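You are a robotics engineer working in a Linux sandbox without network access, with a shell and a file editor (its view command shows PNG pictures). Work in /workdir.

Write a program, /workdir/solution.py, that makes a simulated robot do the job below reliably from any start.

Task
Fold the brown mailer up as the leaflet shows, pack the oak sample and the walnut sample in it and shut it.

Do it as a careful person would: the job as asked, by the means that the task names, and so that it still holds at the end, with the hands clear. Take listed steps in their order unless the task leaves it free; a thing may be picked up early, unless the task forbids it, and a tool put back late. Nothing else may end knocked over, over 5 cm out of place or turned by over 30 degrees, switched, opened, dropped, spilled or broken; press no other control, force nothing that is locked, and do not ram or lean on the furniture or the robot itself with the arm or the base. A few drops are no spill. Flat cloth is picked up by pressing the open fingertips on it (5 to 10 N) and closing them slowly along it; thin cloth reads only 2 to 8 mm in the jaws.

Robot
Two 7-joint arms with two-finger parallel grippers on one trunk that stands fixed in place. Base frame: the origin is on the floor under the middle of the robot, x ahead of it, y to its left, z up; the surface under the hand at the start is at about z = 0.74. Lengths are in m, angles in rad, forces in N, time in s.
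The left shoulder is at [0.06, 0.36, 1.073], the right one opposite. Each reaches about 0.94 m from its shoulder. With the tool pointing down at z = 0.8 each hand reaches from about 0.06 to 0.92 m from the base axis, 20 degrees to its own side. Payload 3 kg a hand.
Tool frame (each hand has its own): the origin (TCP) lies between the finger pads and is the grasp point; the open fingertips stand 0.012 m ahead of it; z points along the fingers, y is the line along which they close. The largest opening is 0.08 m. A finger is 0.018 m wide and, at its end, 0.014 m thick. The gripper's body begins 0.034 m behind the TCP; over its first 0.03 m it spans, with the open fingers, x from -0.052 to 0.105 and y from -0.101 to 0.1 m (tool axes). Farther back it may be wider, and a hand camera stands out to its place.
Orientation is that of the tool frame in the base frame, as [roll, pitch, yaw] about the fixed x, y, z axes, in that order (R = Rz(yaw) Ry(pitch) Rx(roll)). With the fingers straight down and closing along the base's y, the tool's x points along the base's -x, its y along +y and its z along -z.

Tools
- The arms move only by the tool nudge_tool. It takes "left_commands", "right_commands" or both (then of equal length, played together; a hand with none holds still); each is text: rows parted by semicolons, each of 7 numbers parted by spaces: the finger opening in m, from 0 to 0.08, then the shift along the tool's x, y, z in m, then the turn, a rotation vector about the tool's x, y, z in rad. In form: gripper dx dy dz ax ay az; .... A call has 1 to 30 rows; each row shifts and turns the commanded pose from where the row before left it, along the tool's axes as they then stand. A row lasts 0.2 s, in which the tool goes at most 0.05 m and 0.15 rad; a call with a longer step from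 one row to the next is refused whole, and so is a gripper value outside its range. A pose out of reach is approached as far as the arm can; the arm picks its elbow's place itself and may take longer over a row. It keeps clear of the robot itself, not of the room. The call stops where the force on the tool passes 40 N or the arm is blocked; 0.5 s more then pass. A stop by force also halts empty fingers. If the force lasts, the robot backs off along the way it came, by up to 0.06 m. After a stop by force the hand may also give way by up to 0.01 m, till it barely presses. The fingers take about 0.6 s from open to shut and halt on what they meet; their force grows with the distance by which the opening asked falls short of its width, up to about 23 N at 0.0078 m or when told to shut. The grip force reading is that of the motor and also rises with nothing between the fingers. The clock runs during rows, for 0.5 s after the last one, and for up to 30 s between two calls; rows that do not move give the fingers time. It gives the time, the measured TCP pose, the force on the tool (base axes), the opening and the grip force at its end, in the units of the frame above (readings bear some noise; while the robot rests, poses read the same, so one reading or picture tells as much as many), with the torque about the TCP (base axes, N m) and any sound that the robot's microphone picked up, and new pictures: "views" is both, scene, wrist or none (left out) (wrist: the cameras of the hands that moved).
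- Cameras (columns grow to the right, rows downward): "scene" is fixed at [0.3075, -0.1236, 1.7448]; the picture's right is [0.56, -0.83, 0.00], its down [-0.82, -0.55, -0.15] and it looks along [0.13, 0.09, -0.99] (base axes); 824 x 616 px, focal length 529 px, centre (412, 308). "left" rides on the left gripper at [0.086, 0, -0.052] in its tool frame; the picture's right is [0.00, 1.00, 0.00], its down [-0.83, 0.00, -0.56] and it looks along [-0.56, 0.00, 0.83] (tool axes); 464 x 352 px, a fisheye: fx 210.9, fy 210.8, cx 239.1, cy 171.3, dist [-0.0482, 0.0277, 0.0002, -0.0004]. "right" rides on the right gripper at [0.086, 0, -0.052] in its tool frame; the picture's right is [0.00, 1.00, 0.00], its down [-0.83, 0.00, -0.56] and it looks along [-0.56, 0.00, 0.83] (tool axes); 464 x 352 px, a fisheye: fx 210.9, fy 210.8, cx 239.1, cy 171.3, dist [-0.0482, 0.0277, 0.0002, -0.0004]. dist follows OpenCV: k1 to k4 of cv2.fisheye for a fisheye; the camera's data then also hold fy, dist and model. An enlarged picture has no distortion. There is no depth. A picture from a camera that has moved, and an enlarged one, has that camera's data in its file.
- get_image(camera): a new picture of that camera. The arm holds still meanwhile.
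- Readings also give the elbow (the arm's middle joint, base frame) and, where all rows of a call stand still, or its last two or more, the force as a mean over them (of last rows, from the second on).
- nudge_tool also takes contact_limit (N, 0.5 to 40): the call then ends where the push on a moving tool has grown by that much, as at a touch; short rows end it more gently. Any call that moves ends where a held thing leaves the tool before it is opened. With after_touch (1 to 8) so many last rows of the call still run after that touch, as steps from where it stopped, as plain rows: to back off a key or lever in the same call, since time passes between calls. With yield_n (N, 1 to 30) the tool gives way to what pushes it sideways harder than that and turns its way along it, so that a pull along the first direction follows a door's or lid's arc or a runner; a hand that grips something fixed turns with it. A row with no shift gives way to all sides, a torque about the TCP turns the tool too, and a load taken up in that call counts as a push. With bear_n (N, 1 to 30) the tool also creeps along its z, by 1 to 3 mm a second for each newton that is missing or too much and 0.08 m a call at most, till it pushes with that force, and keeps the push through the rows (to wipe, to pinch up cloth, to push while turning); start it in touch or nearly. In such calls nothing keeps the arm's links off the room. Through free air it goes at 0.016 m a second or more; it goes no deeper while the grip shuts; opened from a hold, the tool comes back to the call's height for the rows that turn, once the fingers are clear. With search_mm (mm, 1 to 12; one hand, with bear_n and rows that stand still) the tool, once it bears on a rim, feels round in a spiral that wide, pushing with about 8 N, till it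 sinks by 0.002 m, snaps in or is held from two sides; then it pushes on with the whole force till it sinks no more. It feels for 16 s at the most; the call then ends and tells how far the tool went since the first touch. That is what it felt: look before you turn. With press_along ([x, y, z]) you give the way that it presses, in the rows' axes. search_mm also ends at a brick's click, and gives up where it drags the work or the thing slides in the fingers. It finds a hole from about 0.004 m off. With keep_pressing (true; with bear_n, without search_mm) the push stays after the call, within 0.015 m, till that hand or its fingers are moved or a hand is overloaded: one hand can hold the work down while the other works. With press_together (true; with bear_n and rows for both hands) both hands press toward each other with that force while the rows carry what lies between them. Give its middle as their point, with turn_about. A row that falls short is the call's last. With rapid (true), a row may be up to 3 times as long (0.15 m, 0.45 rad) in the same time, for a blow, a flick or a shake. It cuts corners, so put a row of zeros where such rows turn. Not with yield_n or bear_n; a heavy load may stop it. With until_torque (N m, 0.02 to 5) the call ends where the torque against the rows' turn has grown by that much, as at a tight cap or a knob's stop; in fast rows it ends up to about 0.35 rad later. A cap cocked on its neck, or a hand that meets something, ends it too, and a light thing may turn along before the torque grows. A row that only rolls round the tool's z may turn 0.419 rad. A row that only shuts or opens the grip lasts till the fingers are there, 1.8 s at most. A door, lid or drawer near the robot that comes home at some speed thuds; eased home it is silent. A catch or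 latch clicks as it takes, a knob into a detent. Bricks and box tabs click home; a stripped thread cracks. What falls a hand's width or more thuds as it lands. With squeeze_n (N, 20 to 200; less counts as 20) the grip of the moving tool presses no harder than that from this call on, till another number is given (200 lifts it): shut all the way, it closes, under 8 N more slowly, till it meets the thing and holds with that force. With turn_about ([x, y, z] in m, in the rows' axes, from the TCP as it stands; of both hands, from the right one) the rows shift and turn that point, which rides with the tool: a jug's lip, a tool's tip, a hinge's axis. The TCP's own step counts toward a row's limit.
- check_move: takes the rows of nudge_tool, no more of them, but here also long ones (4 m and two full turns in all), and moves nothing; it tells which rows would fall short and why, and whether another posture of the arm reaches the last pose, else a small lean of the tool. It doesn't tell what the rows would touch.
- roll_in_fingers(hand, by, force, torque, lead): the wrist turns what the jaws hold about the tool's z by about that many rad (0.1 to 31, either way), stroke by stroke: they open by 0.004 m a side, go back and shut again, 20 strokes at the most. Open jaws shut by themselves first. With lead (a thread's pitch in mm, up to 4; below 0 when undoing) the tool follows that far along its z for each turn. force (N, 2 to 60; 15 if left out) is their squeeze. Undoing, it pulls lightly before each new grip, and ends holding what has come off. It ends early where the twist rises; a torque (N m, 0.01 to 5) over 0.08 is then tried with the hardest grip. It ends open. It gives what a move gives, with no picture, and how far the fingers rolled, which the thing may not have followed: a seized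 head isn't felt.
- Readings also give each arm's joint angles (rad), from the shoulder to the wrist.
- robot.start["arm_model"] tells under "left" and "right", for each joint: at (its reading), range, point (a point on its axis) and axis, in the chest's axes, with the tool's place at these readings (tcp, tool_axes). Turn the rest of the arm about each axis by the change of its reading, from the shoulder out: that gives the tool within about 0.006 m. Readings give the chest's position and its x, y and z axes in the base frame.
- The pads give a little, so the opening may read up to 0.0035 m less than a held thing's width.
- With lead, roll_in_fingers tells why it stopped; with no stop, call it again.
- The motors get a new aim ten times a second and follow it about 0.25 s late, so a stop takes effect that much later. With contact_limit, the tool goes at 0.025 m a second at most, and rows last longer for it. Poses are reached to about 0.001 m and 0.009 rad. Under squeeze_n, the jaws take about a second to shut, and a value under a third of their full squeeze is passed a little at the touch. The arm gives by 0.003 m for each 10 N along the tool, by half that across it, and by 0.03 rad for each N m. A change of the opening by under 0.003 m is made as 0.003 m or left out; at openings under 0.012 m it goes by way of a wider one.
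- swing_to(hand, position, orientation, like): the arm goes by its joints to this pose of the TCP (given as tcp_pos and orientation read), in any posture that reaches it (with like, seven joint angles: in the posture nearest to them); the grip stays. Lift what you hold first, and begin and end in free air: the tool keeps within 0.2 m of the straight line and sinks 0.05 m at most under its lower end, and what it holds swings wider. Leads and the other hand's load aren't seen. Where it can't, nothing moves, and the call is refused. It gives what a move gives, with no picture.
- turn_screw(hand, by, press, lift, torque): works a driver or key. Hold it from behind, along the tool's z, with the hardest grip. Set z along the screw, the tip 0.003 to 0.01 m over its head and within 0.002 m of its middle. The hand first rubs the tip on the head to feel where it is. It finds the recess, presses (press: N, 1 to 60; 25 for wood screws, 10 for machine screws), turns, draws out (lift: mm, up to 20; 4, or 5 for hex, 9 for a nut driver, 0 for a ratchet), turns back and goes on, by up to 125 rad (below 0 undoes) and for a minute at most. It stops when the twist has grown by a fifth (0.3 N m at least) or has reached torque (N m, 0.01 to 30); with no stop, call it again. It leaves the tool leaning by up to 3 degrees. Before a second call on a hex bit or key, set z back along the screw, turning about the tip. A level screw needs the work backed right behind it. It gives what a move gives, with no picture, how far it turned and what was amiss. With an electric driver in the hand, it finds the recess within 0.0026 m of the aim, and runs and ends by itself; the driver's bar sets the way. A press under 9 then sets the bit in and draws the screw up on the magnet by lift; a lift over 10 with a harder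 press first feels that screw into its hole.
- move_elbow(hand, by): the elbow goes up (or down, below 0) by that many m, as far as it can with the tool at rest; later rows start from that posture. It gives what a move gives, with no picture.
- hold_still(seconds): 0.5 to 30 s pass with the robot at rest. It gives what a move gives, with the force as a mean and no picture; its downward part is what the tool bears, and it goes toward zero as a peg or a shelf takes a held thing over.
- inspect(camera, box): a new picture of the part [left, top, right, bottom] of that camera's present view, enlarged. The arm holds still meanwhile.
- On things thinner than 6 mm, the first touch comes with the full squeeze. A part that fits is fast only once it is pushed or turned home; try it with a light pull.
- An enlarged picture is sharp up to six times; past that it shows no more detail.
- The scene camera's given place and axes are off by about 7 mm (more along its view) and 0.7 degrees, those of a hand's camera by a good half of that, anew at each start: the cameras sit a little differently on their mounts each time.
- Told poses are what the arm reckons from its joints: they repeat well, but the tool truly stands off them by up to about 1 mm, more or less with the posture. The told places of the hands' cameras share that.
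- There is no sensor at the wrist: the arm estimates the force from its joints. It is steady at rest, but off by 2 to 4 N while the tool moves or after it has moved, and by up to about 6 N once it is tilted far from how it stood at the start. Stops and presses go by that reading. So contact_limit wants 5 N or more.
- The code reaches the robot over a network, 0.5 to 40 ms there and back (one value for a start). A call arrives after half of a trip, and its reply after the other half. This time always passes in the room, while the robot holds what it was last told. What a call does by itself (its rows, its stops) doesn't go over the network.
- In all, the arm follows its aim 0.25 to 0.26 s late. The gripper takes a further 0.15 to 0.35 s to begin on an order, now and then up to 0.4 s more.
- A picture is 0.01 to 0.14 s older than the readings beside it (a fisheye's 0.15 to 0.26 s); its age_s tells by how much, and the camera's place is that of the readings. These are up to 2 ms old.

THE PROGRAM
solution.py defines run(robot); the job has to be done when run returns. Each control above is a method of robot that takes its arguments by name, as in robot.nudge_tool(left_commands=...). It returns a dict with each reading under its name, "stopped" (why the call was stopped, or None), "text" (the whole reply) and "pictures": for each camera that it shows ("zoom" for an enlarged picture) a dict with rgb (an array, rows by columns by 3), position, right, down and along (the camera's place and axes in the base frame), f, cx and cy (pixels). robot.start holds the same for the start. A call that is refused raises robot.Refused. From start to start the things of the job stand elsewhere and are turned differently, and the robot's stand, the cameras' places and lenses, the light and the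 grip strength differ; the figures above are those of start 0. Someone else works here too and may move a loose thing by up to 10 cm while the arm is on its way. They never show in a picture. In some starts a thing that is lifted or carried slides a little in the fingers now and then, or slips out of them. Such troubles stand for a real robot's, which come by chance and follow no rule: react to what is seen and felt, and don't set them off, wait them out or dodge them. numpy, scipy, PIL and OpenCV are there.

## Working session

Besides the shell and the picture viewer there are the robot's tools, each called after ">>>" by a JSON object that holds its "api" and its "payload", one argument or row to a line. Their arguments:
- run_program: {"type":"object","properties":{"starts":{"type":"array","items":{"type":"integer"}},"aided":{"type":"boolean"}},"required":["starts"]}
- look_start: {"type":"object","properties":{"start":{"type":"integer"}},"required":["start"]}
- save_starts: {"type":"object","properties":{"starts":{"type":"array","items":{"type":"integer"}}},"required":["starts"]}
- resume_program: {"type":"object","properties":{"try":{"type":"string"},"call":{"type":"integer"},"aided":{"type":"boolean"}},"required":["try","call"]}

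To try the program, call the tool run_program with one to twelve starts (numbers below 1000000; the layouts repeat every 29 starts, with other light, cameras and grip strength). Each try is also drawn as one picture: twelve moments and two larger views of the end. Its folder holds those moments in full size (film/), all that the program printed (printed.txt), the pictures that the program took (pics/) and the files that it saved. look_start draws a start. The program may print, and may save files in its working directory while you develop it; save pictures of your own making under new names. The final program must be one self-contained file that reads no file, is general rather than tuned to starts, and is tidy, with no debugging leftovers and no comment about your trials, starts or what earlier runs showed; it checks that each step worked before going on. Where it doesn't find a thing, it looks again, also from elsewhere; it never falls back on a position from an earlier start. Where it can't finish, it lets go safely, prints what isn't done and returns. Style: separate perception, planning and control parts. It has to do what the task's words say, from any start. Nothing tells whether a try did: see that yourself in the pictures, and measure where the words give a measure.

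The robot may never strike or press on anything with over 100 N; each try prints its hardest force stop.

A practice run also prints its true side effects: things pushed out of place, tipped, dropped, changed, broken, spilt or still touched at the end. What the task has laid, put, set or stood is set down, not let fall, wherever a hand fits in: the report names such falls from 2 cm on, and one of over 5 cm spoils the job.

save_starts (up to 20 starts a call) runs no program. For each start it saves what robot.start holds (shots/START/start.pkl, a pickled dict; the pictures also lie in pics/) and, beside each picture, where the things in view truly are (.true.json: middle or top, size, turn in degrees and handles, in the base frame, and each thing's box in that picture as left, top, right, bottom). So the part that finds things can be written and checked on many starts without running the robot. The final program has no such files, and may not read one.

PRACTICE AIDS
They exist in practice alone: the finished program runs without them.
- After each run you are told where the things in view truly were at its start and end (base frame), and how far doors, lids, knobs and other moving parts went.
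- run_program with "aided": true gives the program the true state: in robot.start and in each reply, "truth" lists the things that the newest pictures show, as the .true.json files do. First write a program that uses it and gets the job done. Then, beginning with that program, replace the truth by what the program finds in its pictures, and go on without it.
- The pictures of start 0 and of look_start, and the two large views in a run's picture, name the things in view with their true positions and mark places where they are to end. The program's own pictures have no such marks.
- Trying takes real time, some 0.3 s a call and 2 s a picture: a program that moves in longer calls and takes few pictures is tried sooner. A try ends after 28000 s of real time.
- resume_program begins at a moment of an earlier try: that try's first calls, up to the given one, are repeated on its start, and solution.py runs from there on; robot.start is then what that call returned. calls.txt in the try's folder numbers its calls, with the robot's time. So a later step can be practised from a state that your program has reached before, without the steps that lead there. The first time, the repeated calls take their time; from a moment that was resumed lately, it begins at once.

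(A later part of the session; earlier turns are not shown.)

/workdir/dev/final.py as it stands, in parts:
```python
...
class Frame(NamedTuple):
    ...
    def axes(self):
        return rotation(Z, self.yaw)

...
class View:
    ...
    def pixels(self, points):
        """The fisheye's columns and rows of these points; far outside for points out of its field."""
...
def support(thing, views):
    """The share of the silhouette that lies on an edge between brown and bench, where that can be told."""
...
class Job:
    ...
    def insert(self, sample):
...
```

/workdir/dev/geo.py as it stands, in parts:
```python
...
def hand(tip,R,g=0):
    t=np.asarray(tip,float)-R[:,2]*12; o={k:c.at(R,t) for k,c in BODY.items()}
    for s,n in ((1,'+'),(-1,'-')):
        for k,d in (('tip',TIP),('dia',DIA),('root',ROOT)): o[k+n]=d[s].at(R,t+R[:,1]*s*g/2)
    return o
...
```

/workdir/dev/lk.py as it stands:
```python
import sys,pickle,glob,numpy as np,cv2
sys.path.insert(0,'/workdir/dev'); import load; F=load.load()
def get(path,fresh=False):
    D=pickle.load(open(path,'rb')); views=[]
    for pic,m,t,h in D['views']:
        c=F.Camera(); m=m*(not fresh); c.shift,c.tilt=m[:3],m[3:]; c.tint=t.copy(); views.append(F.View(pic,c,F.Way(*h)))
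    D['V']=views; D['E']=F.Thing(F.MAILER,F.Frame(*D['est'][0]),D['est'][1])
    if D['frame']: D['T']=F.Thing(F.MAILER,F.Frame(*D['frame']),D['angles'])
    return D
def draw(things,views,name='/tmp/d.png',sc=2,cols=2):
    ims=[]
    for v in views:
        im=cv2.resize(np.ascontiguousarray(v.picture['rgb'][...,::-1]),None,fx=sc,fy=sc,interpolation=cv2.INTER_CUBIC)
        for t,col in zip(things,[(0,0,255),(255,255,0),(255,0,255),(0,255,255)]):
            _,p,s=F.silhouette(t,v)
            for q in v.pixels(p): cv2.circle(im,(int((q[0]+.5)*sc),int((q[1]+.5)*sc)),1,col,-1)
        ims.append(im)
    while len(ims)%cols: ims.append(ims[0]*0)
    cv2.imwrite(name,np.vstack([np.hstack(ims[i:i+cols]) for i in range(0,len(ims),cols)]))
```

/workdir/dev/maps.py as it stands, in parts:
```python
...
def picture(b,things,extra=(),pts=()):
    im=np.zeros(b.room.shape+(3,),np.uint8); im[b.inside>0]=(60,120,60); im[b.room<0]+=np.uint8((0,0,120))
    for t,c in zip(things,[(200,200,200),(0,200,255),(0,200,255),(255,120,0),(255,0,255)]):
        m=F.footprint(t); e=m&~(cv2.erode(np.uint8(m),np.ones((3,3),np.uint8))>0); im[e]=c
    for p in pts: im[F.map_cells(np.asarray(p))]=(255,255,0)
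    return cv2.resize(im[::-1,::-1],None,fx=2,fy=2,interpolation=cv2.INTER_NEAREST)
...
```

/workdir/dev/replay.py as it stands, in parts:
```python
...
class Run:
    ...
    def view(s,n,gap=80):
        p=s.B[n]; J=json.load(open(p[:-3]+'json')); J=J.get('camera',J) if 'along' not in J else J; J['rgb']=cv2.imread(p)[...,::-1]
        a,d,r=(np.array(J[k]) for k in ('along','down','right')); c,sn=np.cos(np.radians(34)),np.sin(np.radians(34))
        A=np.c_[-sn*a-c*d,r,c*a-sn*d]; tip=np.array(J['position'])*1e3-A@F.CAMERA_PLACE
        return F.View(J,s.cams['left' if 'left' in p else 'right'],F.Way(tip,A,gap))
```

View /workdir/dev/t891.png

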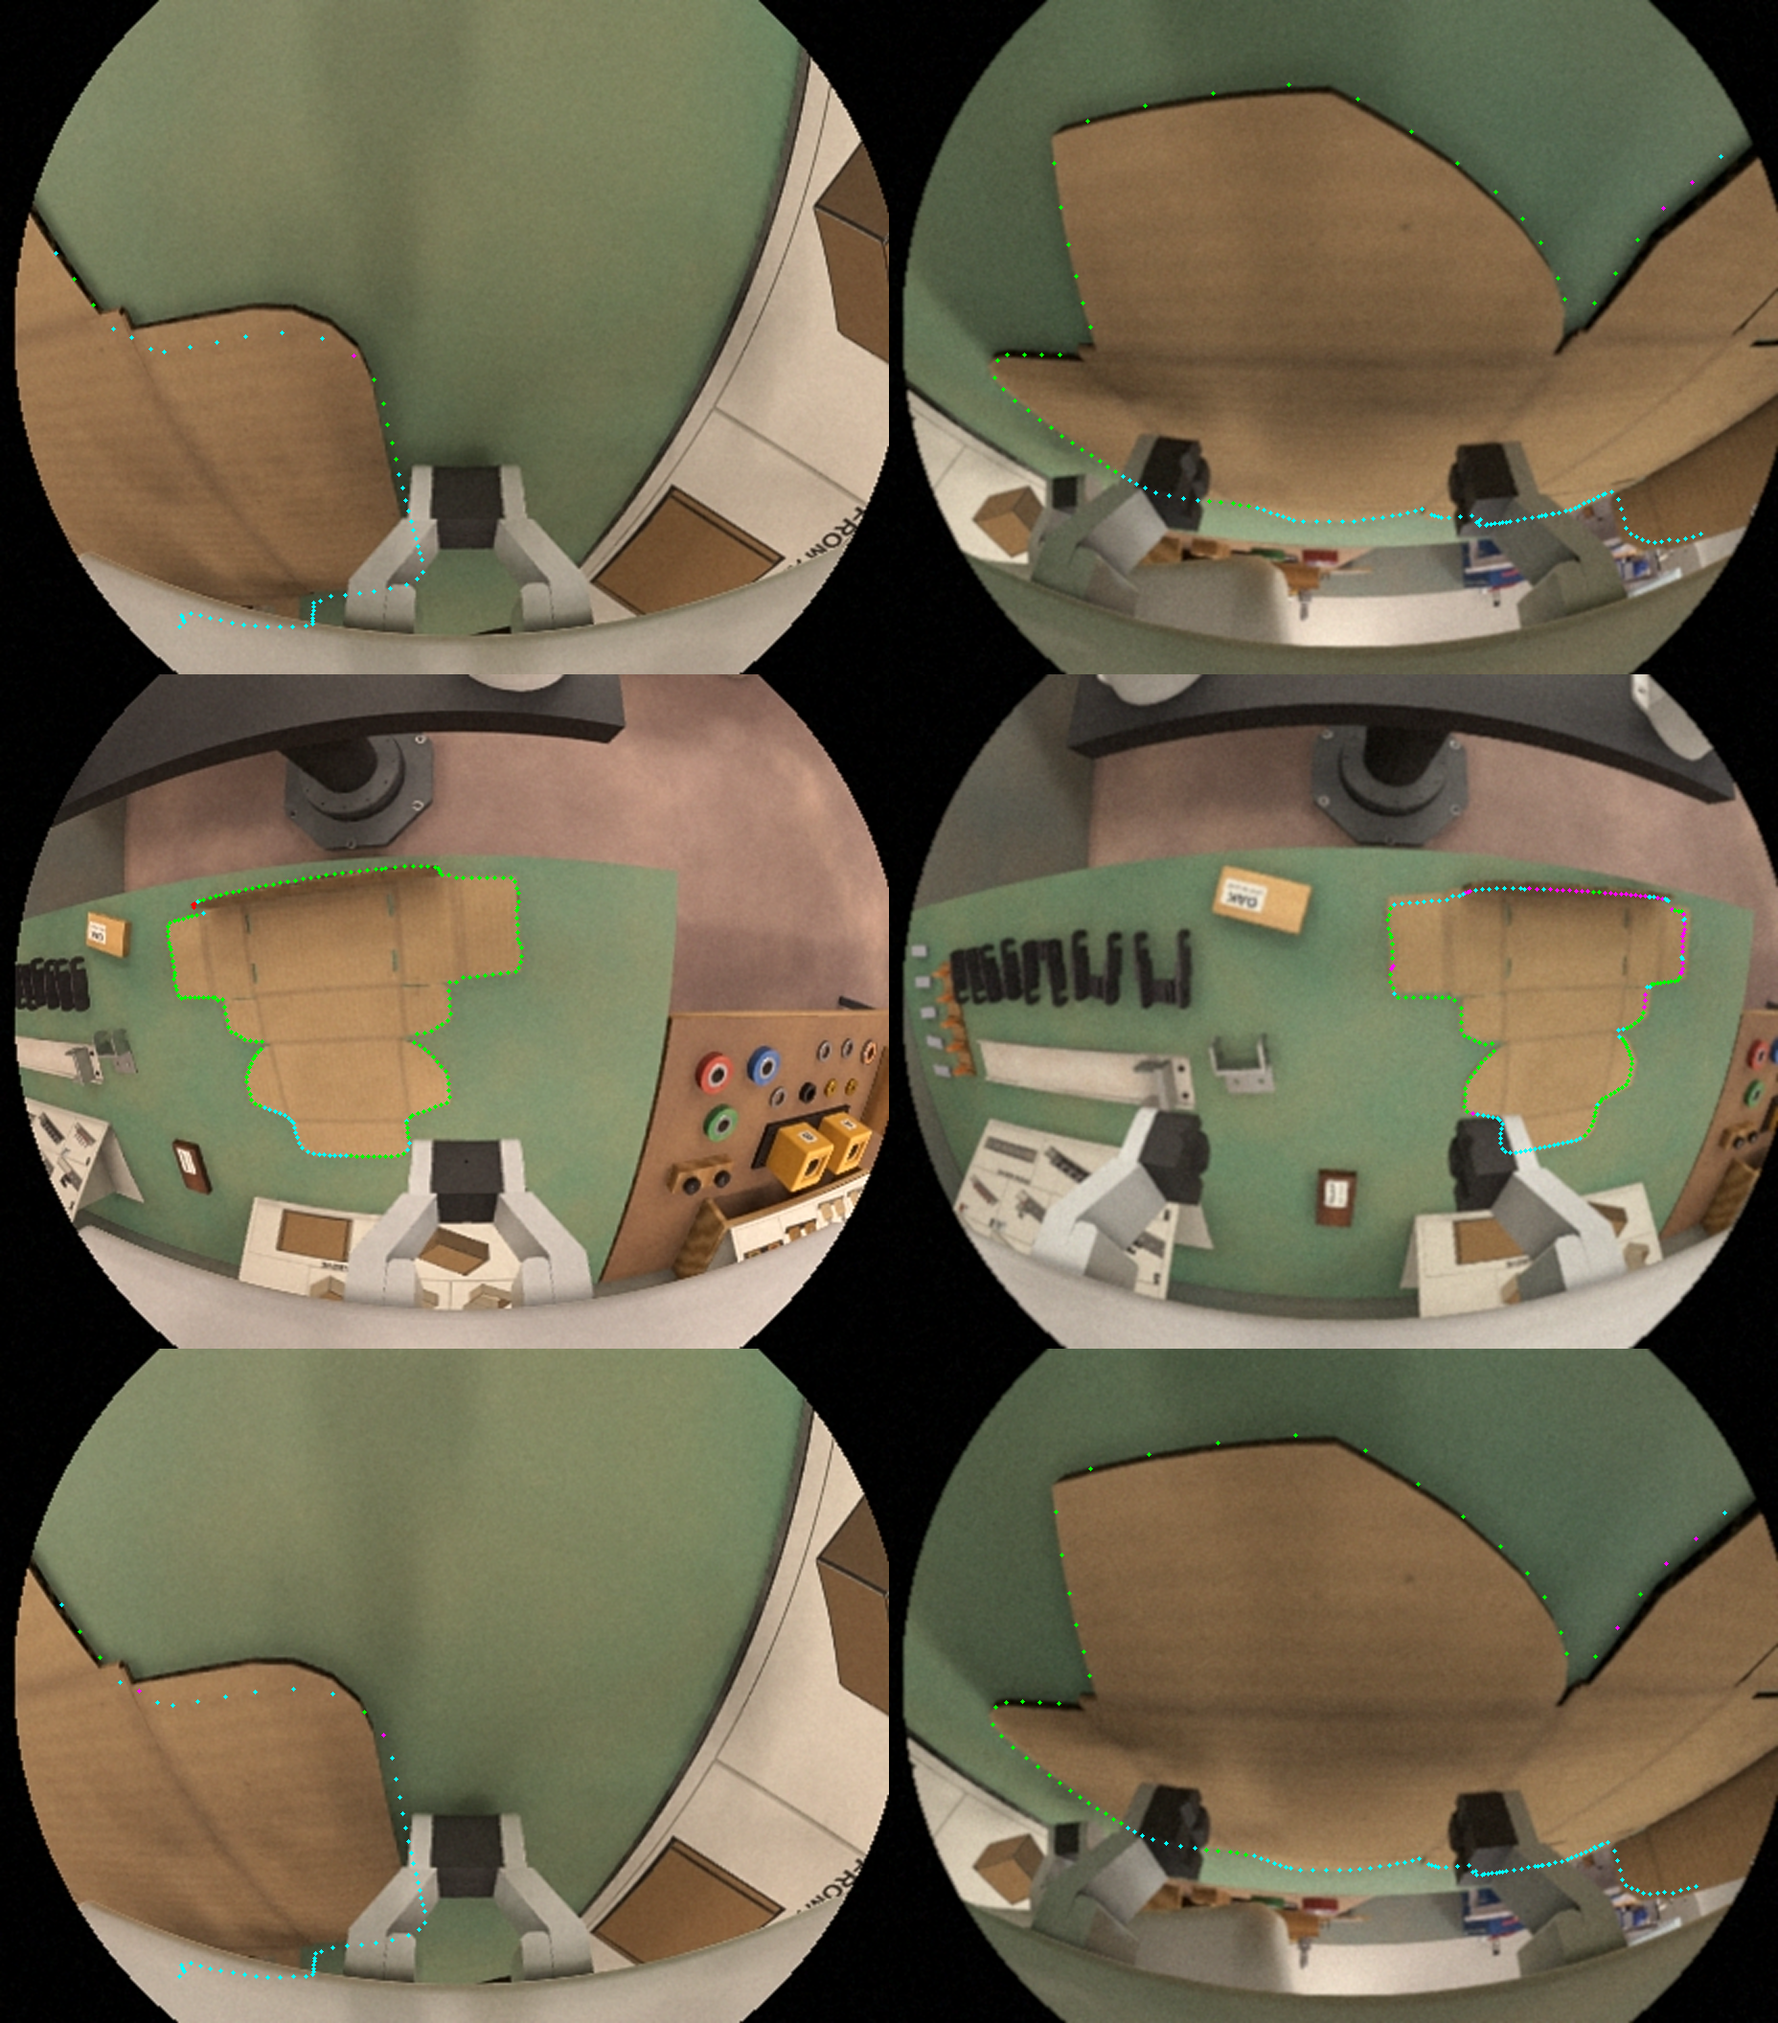

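```bash
cd /workdir; cat > dev/t891b.py <<'E'
import sys; sys.path.insert(0,'/workdir/dev')
from replay import *
import os
for d in sorted(glob.glob('/workdir/runs/112_*')+glob.glob('/workdir/runs/106_*')+glob.glob('/workdir/runs/105_*')):
    try:
        R=Run(os.path.basename(d))
    except Exception as e:
        print(d,e); continue
    V=[R.view(R.cal+i) for i in (3,4,7,8,11,12)]
    print(os.path.basename(d),*[(c.shift,np.degrees(c.tilt).round(2)) for c in R.cams.values()],[round(float(F.support(R.sc.mailer,[v])),2) for v in V])
E
python3 dev/t891b.py 2>&1 | sed 's/array//g'
```

```text
105_start290 (([ 0.8, -2.5,  0.8]), ([-0.3,  0.3, -0.3])) (([ 5.6, -1.7, -3.4]), ([-0.1,  0.1, -0.3])) [0.97, 0.97, 0.95, 0.96, 0.96, 0.96]
105_start291 (([-2.4,  8.2,  5.1]), ([ 0.2, -0. , -0.6])) (([-0.3, -0.8, -0.5]), ([ 0.2, -0.1, -0.2])) [0.97, 0.97, 0.95, 0.95, 0.96, 0.97]
105_start292 (([-1.7, -2.8, -1.5]), ([-0.4,  0.3, -0.5])) (([ 2.3, -3.5, -8.8]), ([-0.5, -0.4, -0.8])) [0.96, 0.97, 0.94, 0.95, 0.96, 0.79]
105_start293 (([0.2, 1.8, 2.4]), ([-0.1, -0.1,  0. ])) (([-5.7,  2.2,  3.8]), ([ 0.2,  0.2, -0.1])) [0.96, 0.89, 0.93, 0.88, 0.83, 0.96]
105_start295 (([-3.8, -1.8, -3.5]), ([-0.2, -0.3, -0.1])) (([-4.5,  0.6,  3.4]), ([0.2, 0.2, 0.2])) [0.96, 0.96, 0.94, 0.95, 0.96, 0.96]
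/workdir/runs/105_start297 a camera does not see its jaws
105_start298 (([-6.9, -4.3,  2.2]), ([ 0.7, -0. , -0.1])) (([2. , 0.6, 1.2]), ([-0.5, -0.2, -0.2])) [0.94, 0.88, 0.96, 0.94, 0.95, 0.93]
105_start299 (([-3.4,  2.8,  1.5]), ([-0. ,  0. ,  0.2])) (([-9.4, -3.1,  6.6]), ([-0.3, -0.2,  0.3])) [0.96, 0.96, 0.94, 0.96, 0.95, 0.95]
105_start301 (([ 3.8, -0.2, -2.9]), ([-0.1, -0.3, -0.3])) (([-3. , -1.3,  5.9]), ([ 0.1, -0.2, -0.3])) [0.96, 0.96, 0.95, 0.95, 0.96, 0.93]
105_start302 (([-4.7,  0.9,  3.5]), ([ 0.2, -0.3, -0.1])) (([-1.7,  0.6,  5.2]), ([-0.4, -0.1,  0.1])) [0.96, 0.96, 0.94, 0.96, 0.94, 0.96]
105_start306 (([ 2.5,  3.3, -7.5]), ([-0.4, -0.1, -0.2])) (([-0.8,  1.5,  0.6]), ([-0.5, -0.6, -0.3])) [0.96, 0.96, 0.95, 0.96, 0.95, 0.92]
105_start313 (([-1.5, -1.7, -2.8]), ([-0.2, -0.2,  0.3])) (([-0.9,  0.1, -3.7]), ([-0.1, -0.4,  0.1])) [0.95, 0.94, 0.89, 0.93, 0.89, 0.92]
106_start584 (([ 2.5,  0.1, -1.6]), ([ 0.1,  0.5, -0. ])) (([-3.8, -0. , -1.9]), ([-0.1, -0.1,  0.2])) [0.97, 0.96, 0.95, 0.96, 0.97, 0.95]
106_start586 (([-4.7,  3.4, -2.9]), ([-0. , -0.1,  0. ])) (([ 0.4, -1.4,  3.5]), ([0.4, 0.4, 0.2])) [0.96, 0.97, 0.95, 0.93, 0.96, 0.96]
106_start590 (([-2.8, -0.2, -0.1]), ([-0.5, -0.1,  0.6])) (([-1.8,  1.1, -3.3]), ([ 0. , -0.1, -0.2])) [0.97, 0.96, 0.96, 0.94, 0.97, 0.94]
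106_start593 (([-8.1,  1.7,  2.4]), ([-0.1,  0.2, -0.1])) (([-2.5,  4.5,  4.6]), ([-0. , -0.2,  0.2])) [0.96, 0.96, 0.94, 0.95, 0.96, 0.95]
106_start594 (([-0.8,  3.5,  3.4]), ([ 0. ,  0.4, -1. ])) (([-0.2,  5.3, -4.4]), ([-0.7, -0.2, -0.4])) [0.96, 0.96, 0.96, 0.94, 0.96, 0.95]
106_start595 (([-2.7,  0.2,  0.4]), ([-0.3, -0.3,  0. ])) (([-0.9, -1.7, -5.4]), ([-0.1, -0.1,  0.3])) [0.97, 0.97, 0.96, 0.95, 0.97, 0.95]
106_start597 (([-1.6,  1.5,  1.3]), ([ 0.5,  0.2, -0.1])) (([ 0.1, -3.5, -4.6]), ([-0.1,  0.1,  0.2])) [0.96, 0.95, 0.96, 0.93, 0.95, 0.94]
106_start607 (([ 1.7, -0.2,  0.1]), ([-0.1,  0.2, -0.1])) (([ 4.6,  0.1, -4.7]), ([ 0.2, -0.3, -0.1])) [0.96, 0.95, 0.96, 0.93, 0.96, 0.93]
106_start608 (([-0.1, -0.5,  1.9]), ([-0.2,  0.1, -0.1])) (([-5.4, -0.2,  0. ]), ([ 0.1,  0.4, -0.4])) [0.97, 0.96, 0.95, 0.96, 0.97, 0.96]
112_start873 (([-4.1,  3.1,  3.4]), ([ 0. ,  0.1, -0.2])) (([-0.1,  3.7,  1.6]), ([-0.1,  0.3, -0.2])) [0.96, 0.92, 0.93, 0.88, 0.86, 0.95]
112_start882 (([-0.7,  0.4, -6. ]), ([-0.4,  0.1, -0.4])) (([ 0.8,  1.7, -0.1]), ([-0.3,  0.3,  0.3])) [0.96, 0.96, 0.95, 0.96, 0.93, 0.96]
112_start884 (([ 2.4,  1.2, -3.5]), ([-0.2,  0. , -0.3])) (([-2.5,  5.4,  2.3]), ([ 0.5,  0.2, -0.5])) [0.96, 0.95, 0.95, 0.94, 0.96, 0.96]
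112_start885 (([-2.2,  2.9, -0.2]), ([-0.1,  0. ,  0.1])) (([0. , 4. , 5.4]), ([-0.4, -0.1, -0.2])) [0.97, 0.97, 0.96, 0.95, 0.96, 0.97]
112_start888 (([ 1.3, -0.8, -0.3]), ([0.1, 0.3, 0.2])) (([-2.5, -0.8, -1.3]), ([-0.1, -0.1,  0.1])) [0.95, 0.94, 0.93, 0.94, 0.95, 0.96]
112_start889 (([-0.4, -0.6,  1.8]), ([-0.1, -0.8, -0. ])) (([-5.1,  0.2, -2.5]), ([-0.7,  0. , -0.7])) [0.95, 0.96, 0.94, 0.92, 0.96, 0.92]
112_start890 (([-6.3, -2.2,  2.8]), ([ 0.1, -0.1,  0.2])) (([ 5.7,  2.1, -2.6]), ([-0. , -0.2,  0. ])) [0.96, 0.97, 0.94, 0.92, 0.96, 0.96]
112_start891 (([ 2.9, -1.8,  1.8]), ([-0.1, -0.2,  0.1])) (([-1.1, -1.7,  2.5]), ([-0.8,  0.3, -0.5])) [0.96, 0.55, 0.96, 0.66, 0.96, 0.43]
112_start892 (([ 2. , -1.1, -4.2]), ([ 0. ,  0.1, -0.2])) (([-4.1,  2. ,  1.6]), ([ 0.1,  0.3, -0.6])) [0.96, 0.96, 0.95, 0.95, 0.96, 0.97]
112_start893 (([ 0.1, -0.5,  0.5]), ([0. , 0.4, 0.2])) (([-1. , -2.3,  0.8]), ([-0. , -0.1, -0. ])) [0.95, 0.94, 0.9, 0.93, 0.9, 0.92]
112_start894 (([0.6, 2.8, 3.1]), ([ 0. ,  0.3, -0.6])) (([-1.4,  5.6,  1.1]), ([ 0.3, -0.2,  0.4])) [0.97, 0.97, 0.95, 0.95, 0.97, 0.95]
112_start895 (([-0.7, -0.5, -0.2]), ([-0.1,  0.2, -0.4])) (([-4.1, -1.7,  2.4]), ([-0.4,  0.4, -0.2])) [0.97, 0.96, 0.96, 0.95, 0.96, 0.96]
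```

```bash
cd /workdir; cat runs/105_start297/printed.txt; cat > dev/t891c.py <<'E'
import sys; sys.path.insert(0,'/workdir/dev')
from replay import *
R=Run('112_start891')
V=[R.view(R.cal+i) for i in (3,4,7,8,11,12)]
def pads(w):
    half=40
    im=np.ascontiguousarray(w.picture['rgb'][...,::-1]); im=cv2.resize(im,None,fx=4,fy=4,interpolation=cv2.INTER_CUBIC)
    spots=np.array([(F.FINGER_X, side*(half+y), z) for side in (-1,1) for y,z in ((F.PAD_THICKNESS,-10),(4,F.PAD_END))])
    for p in w.pixels(w.hand.tip+spots@w.hand.axes.T): cv2.circle(im,tuple(int(x) for x in p*4+2),3,(0,0,255),-1)
    return im[800:1200,350:1500]
cv2.imwrite('dev/t891.png',np.vstack([pads(V[0]),pads(V[1]),pads(V[3]),pads(V[5])]))
for w in V[1::2]:
    print(F.support(R.sc.mailer,[w]))
E
python3 dev/t891c.py
```

```text
The samples are packed and the mailer is shut.
0.5494505494505495
0.6578947368421053
0.4295774647887324
```

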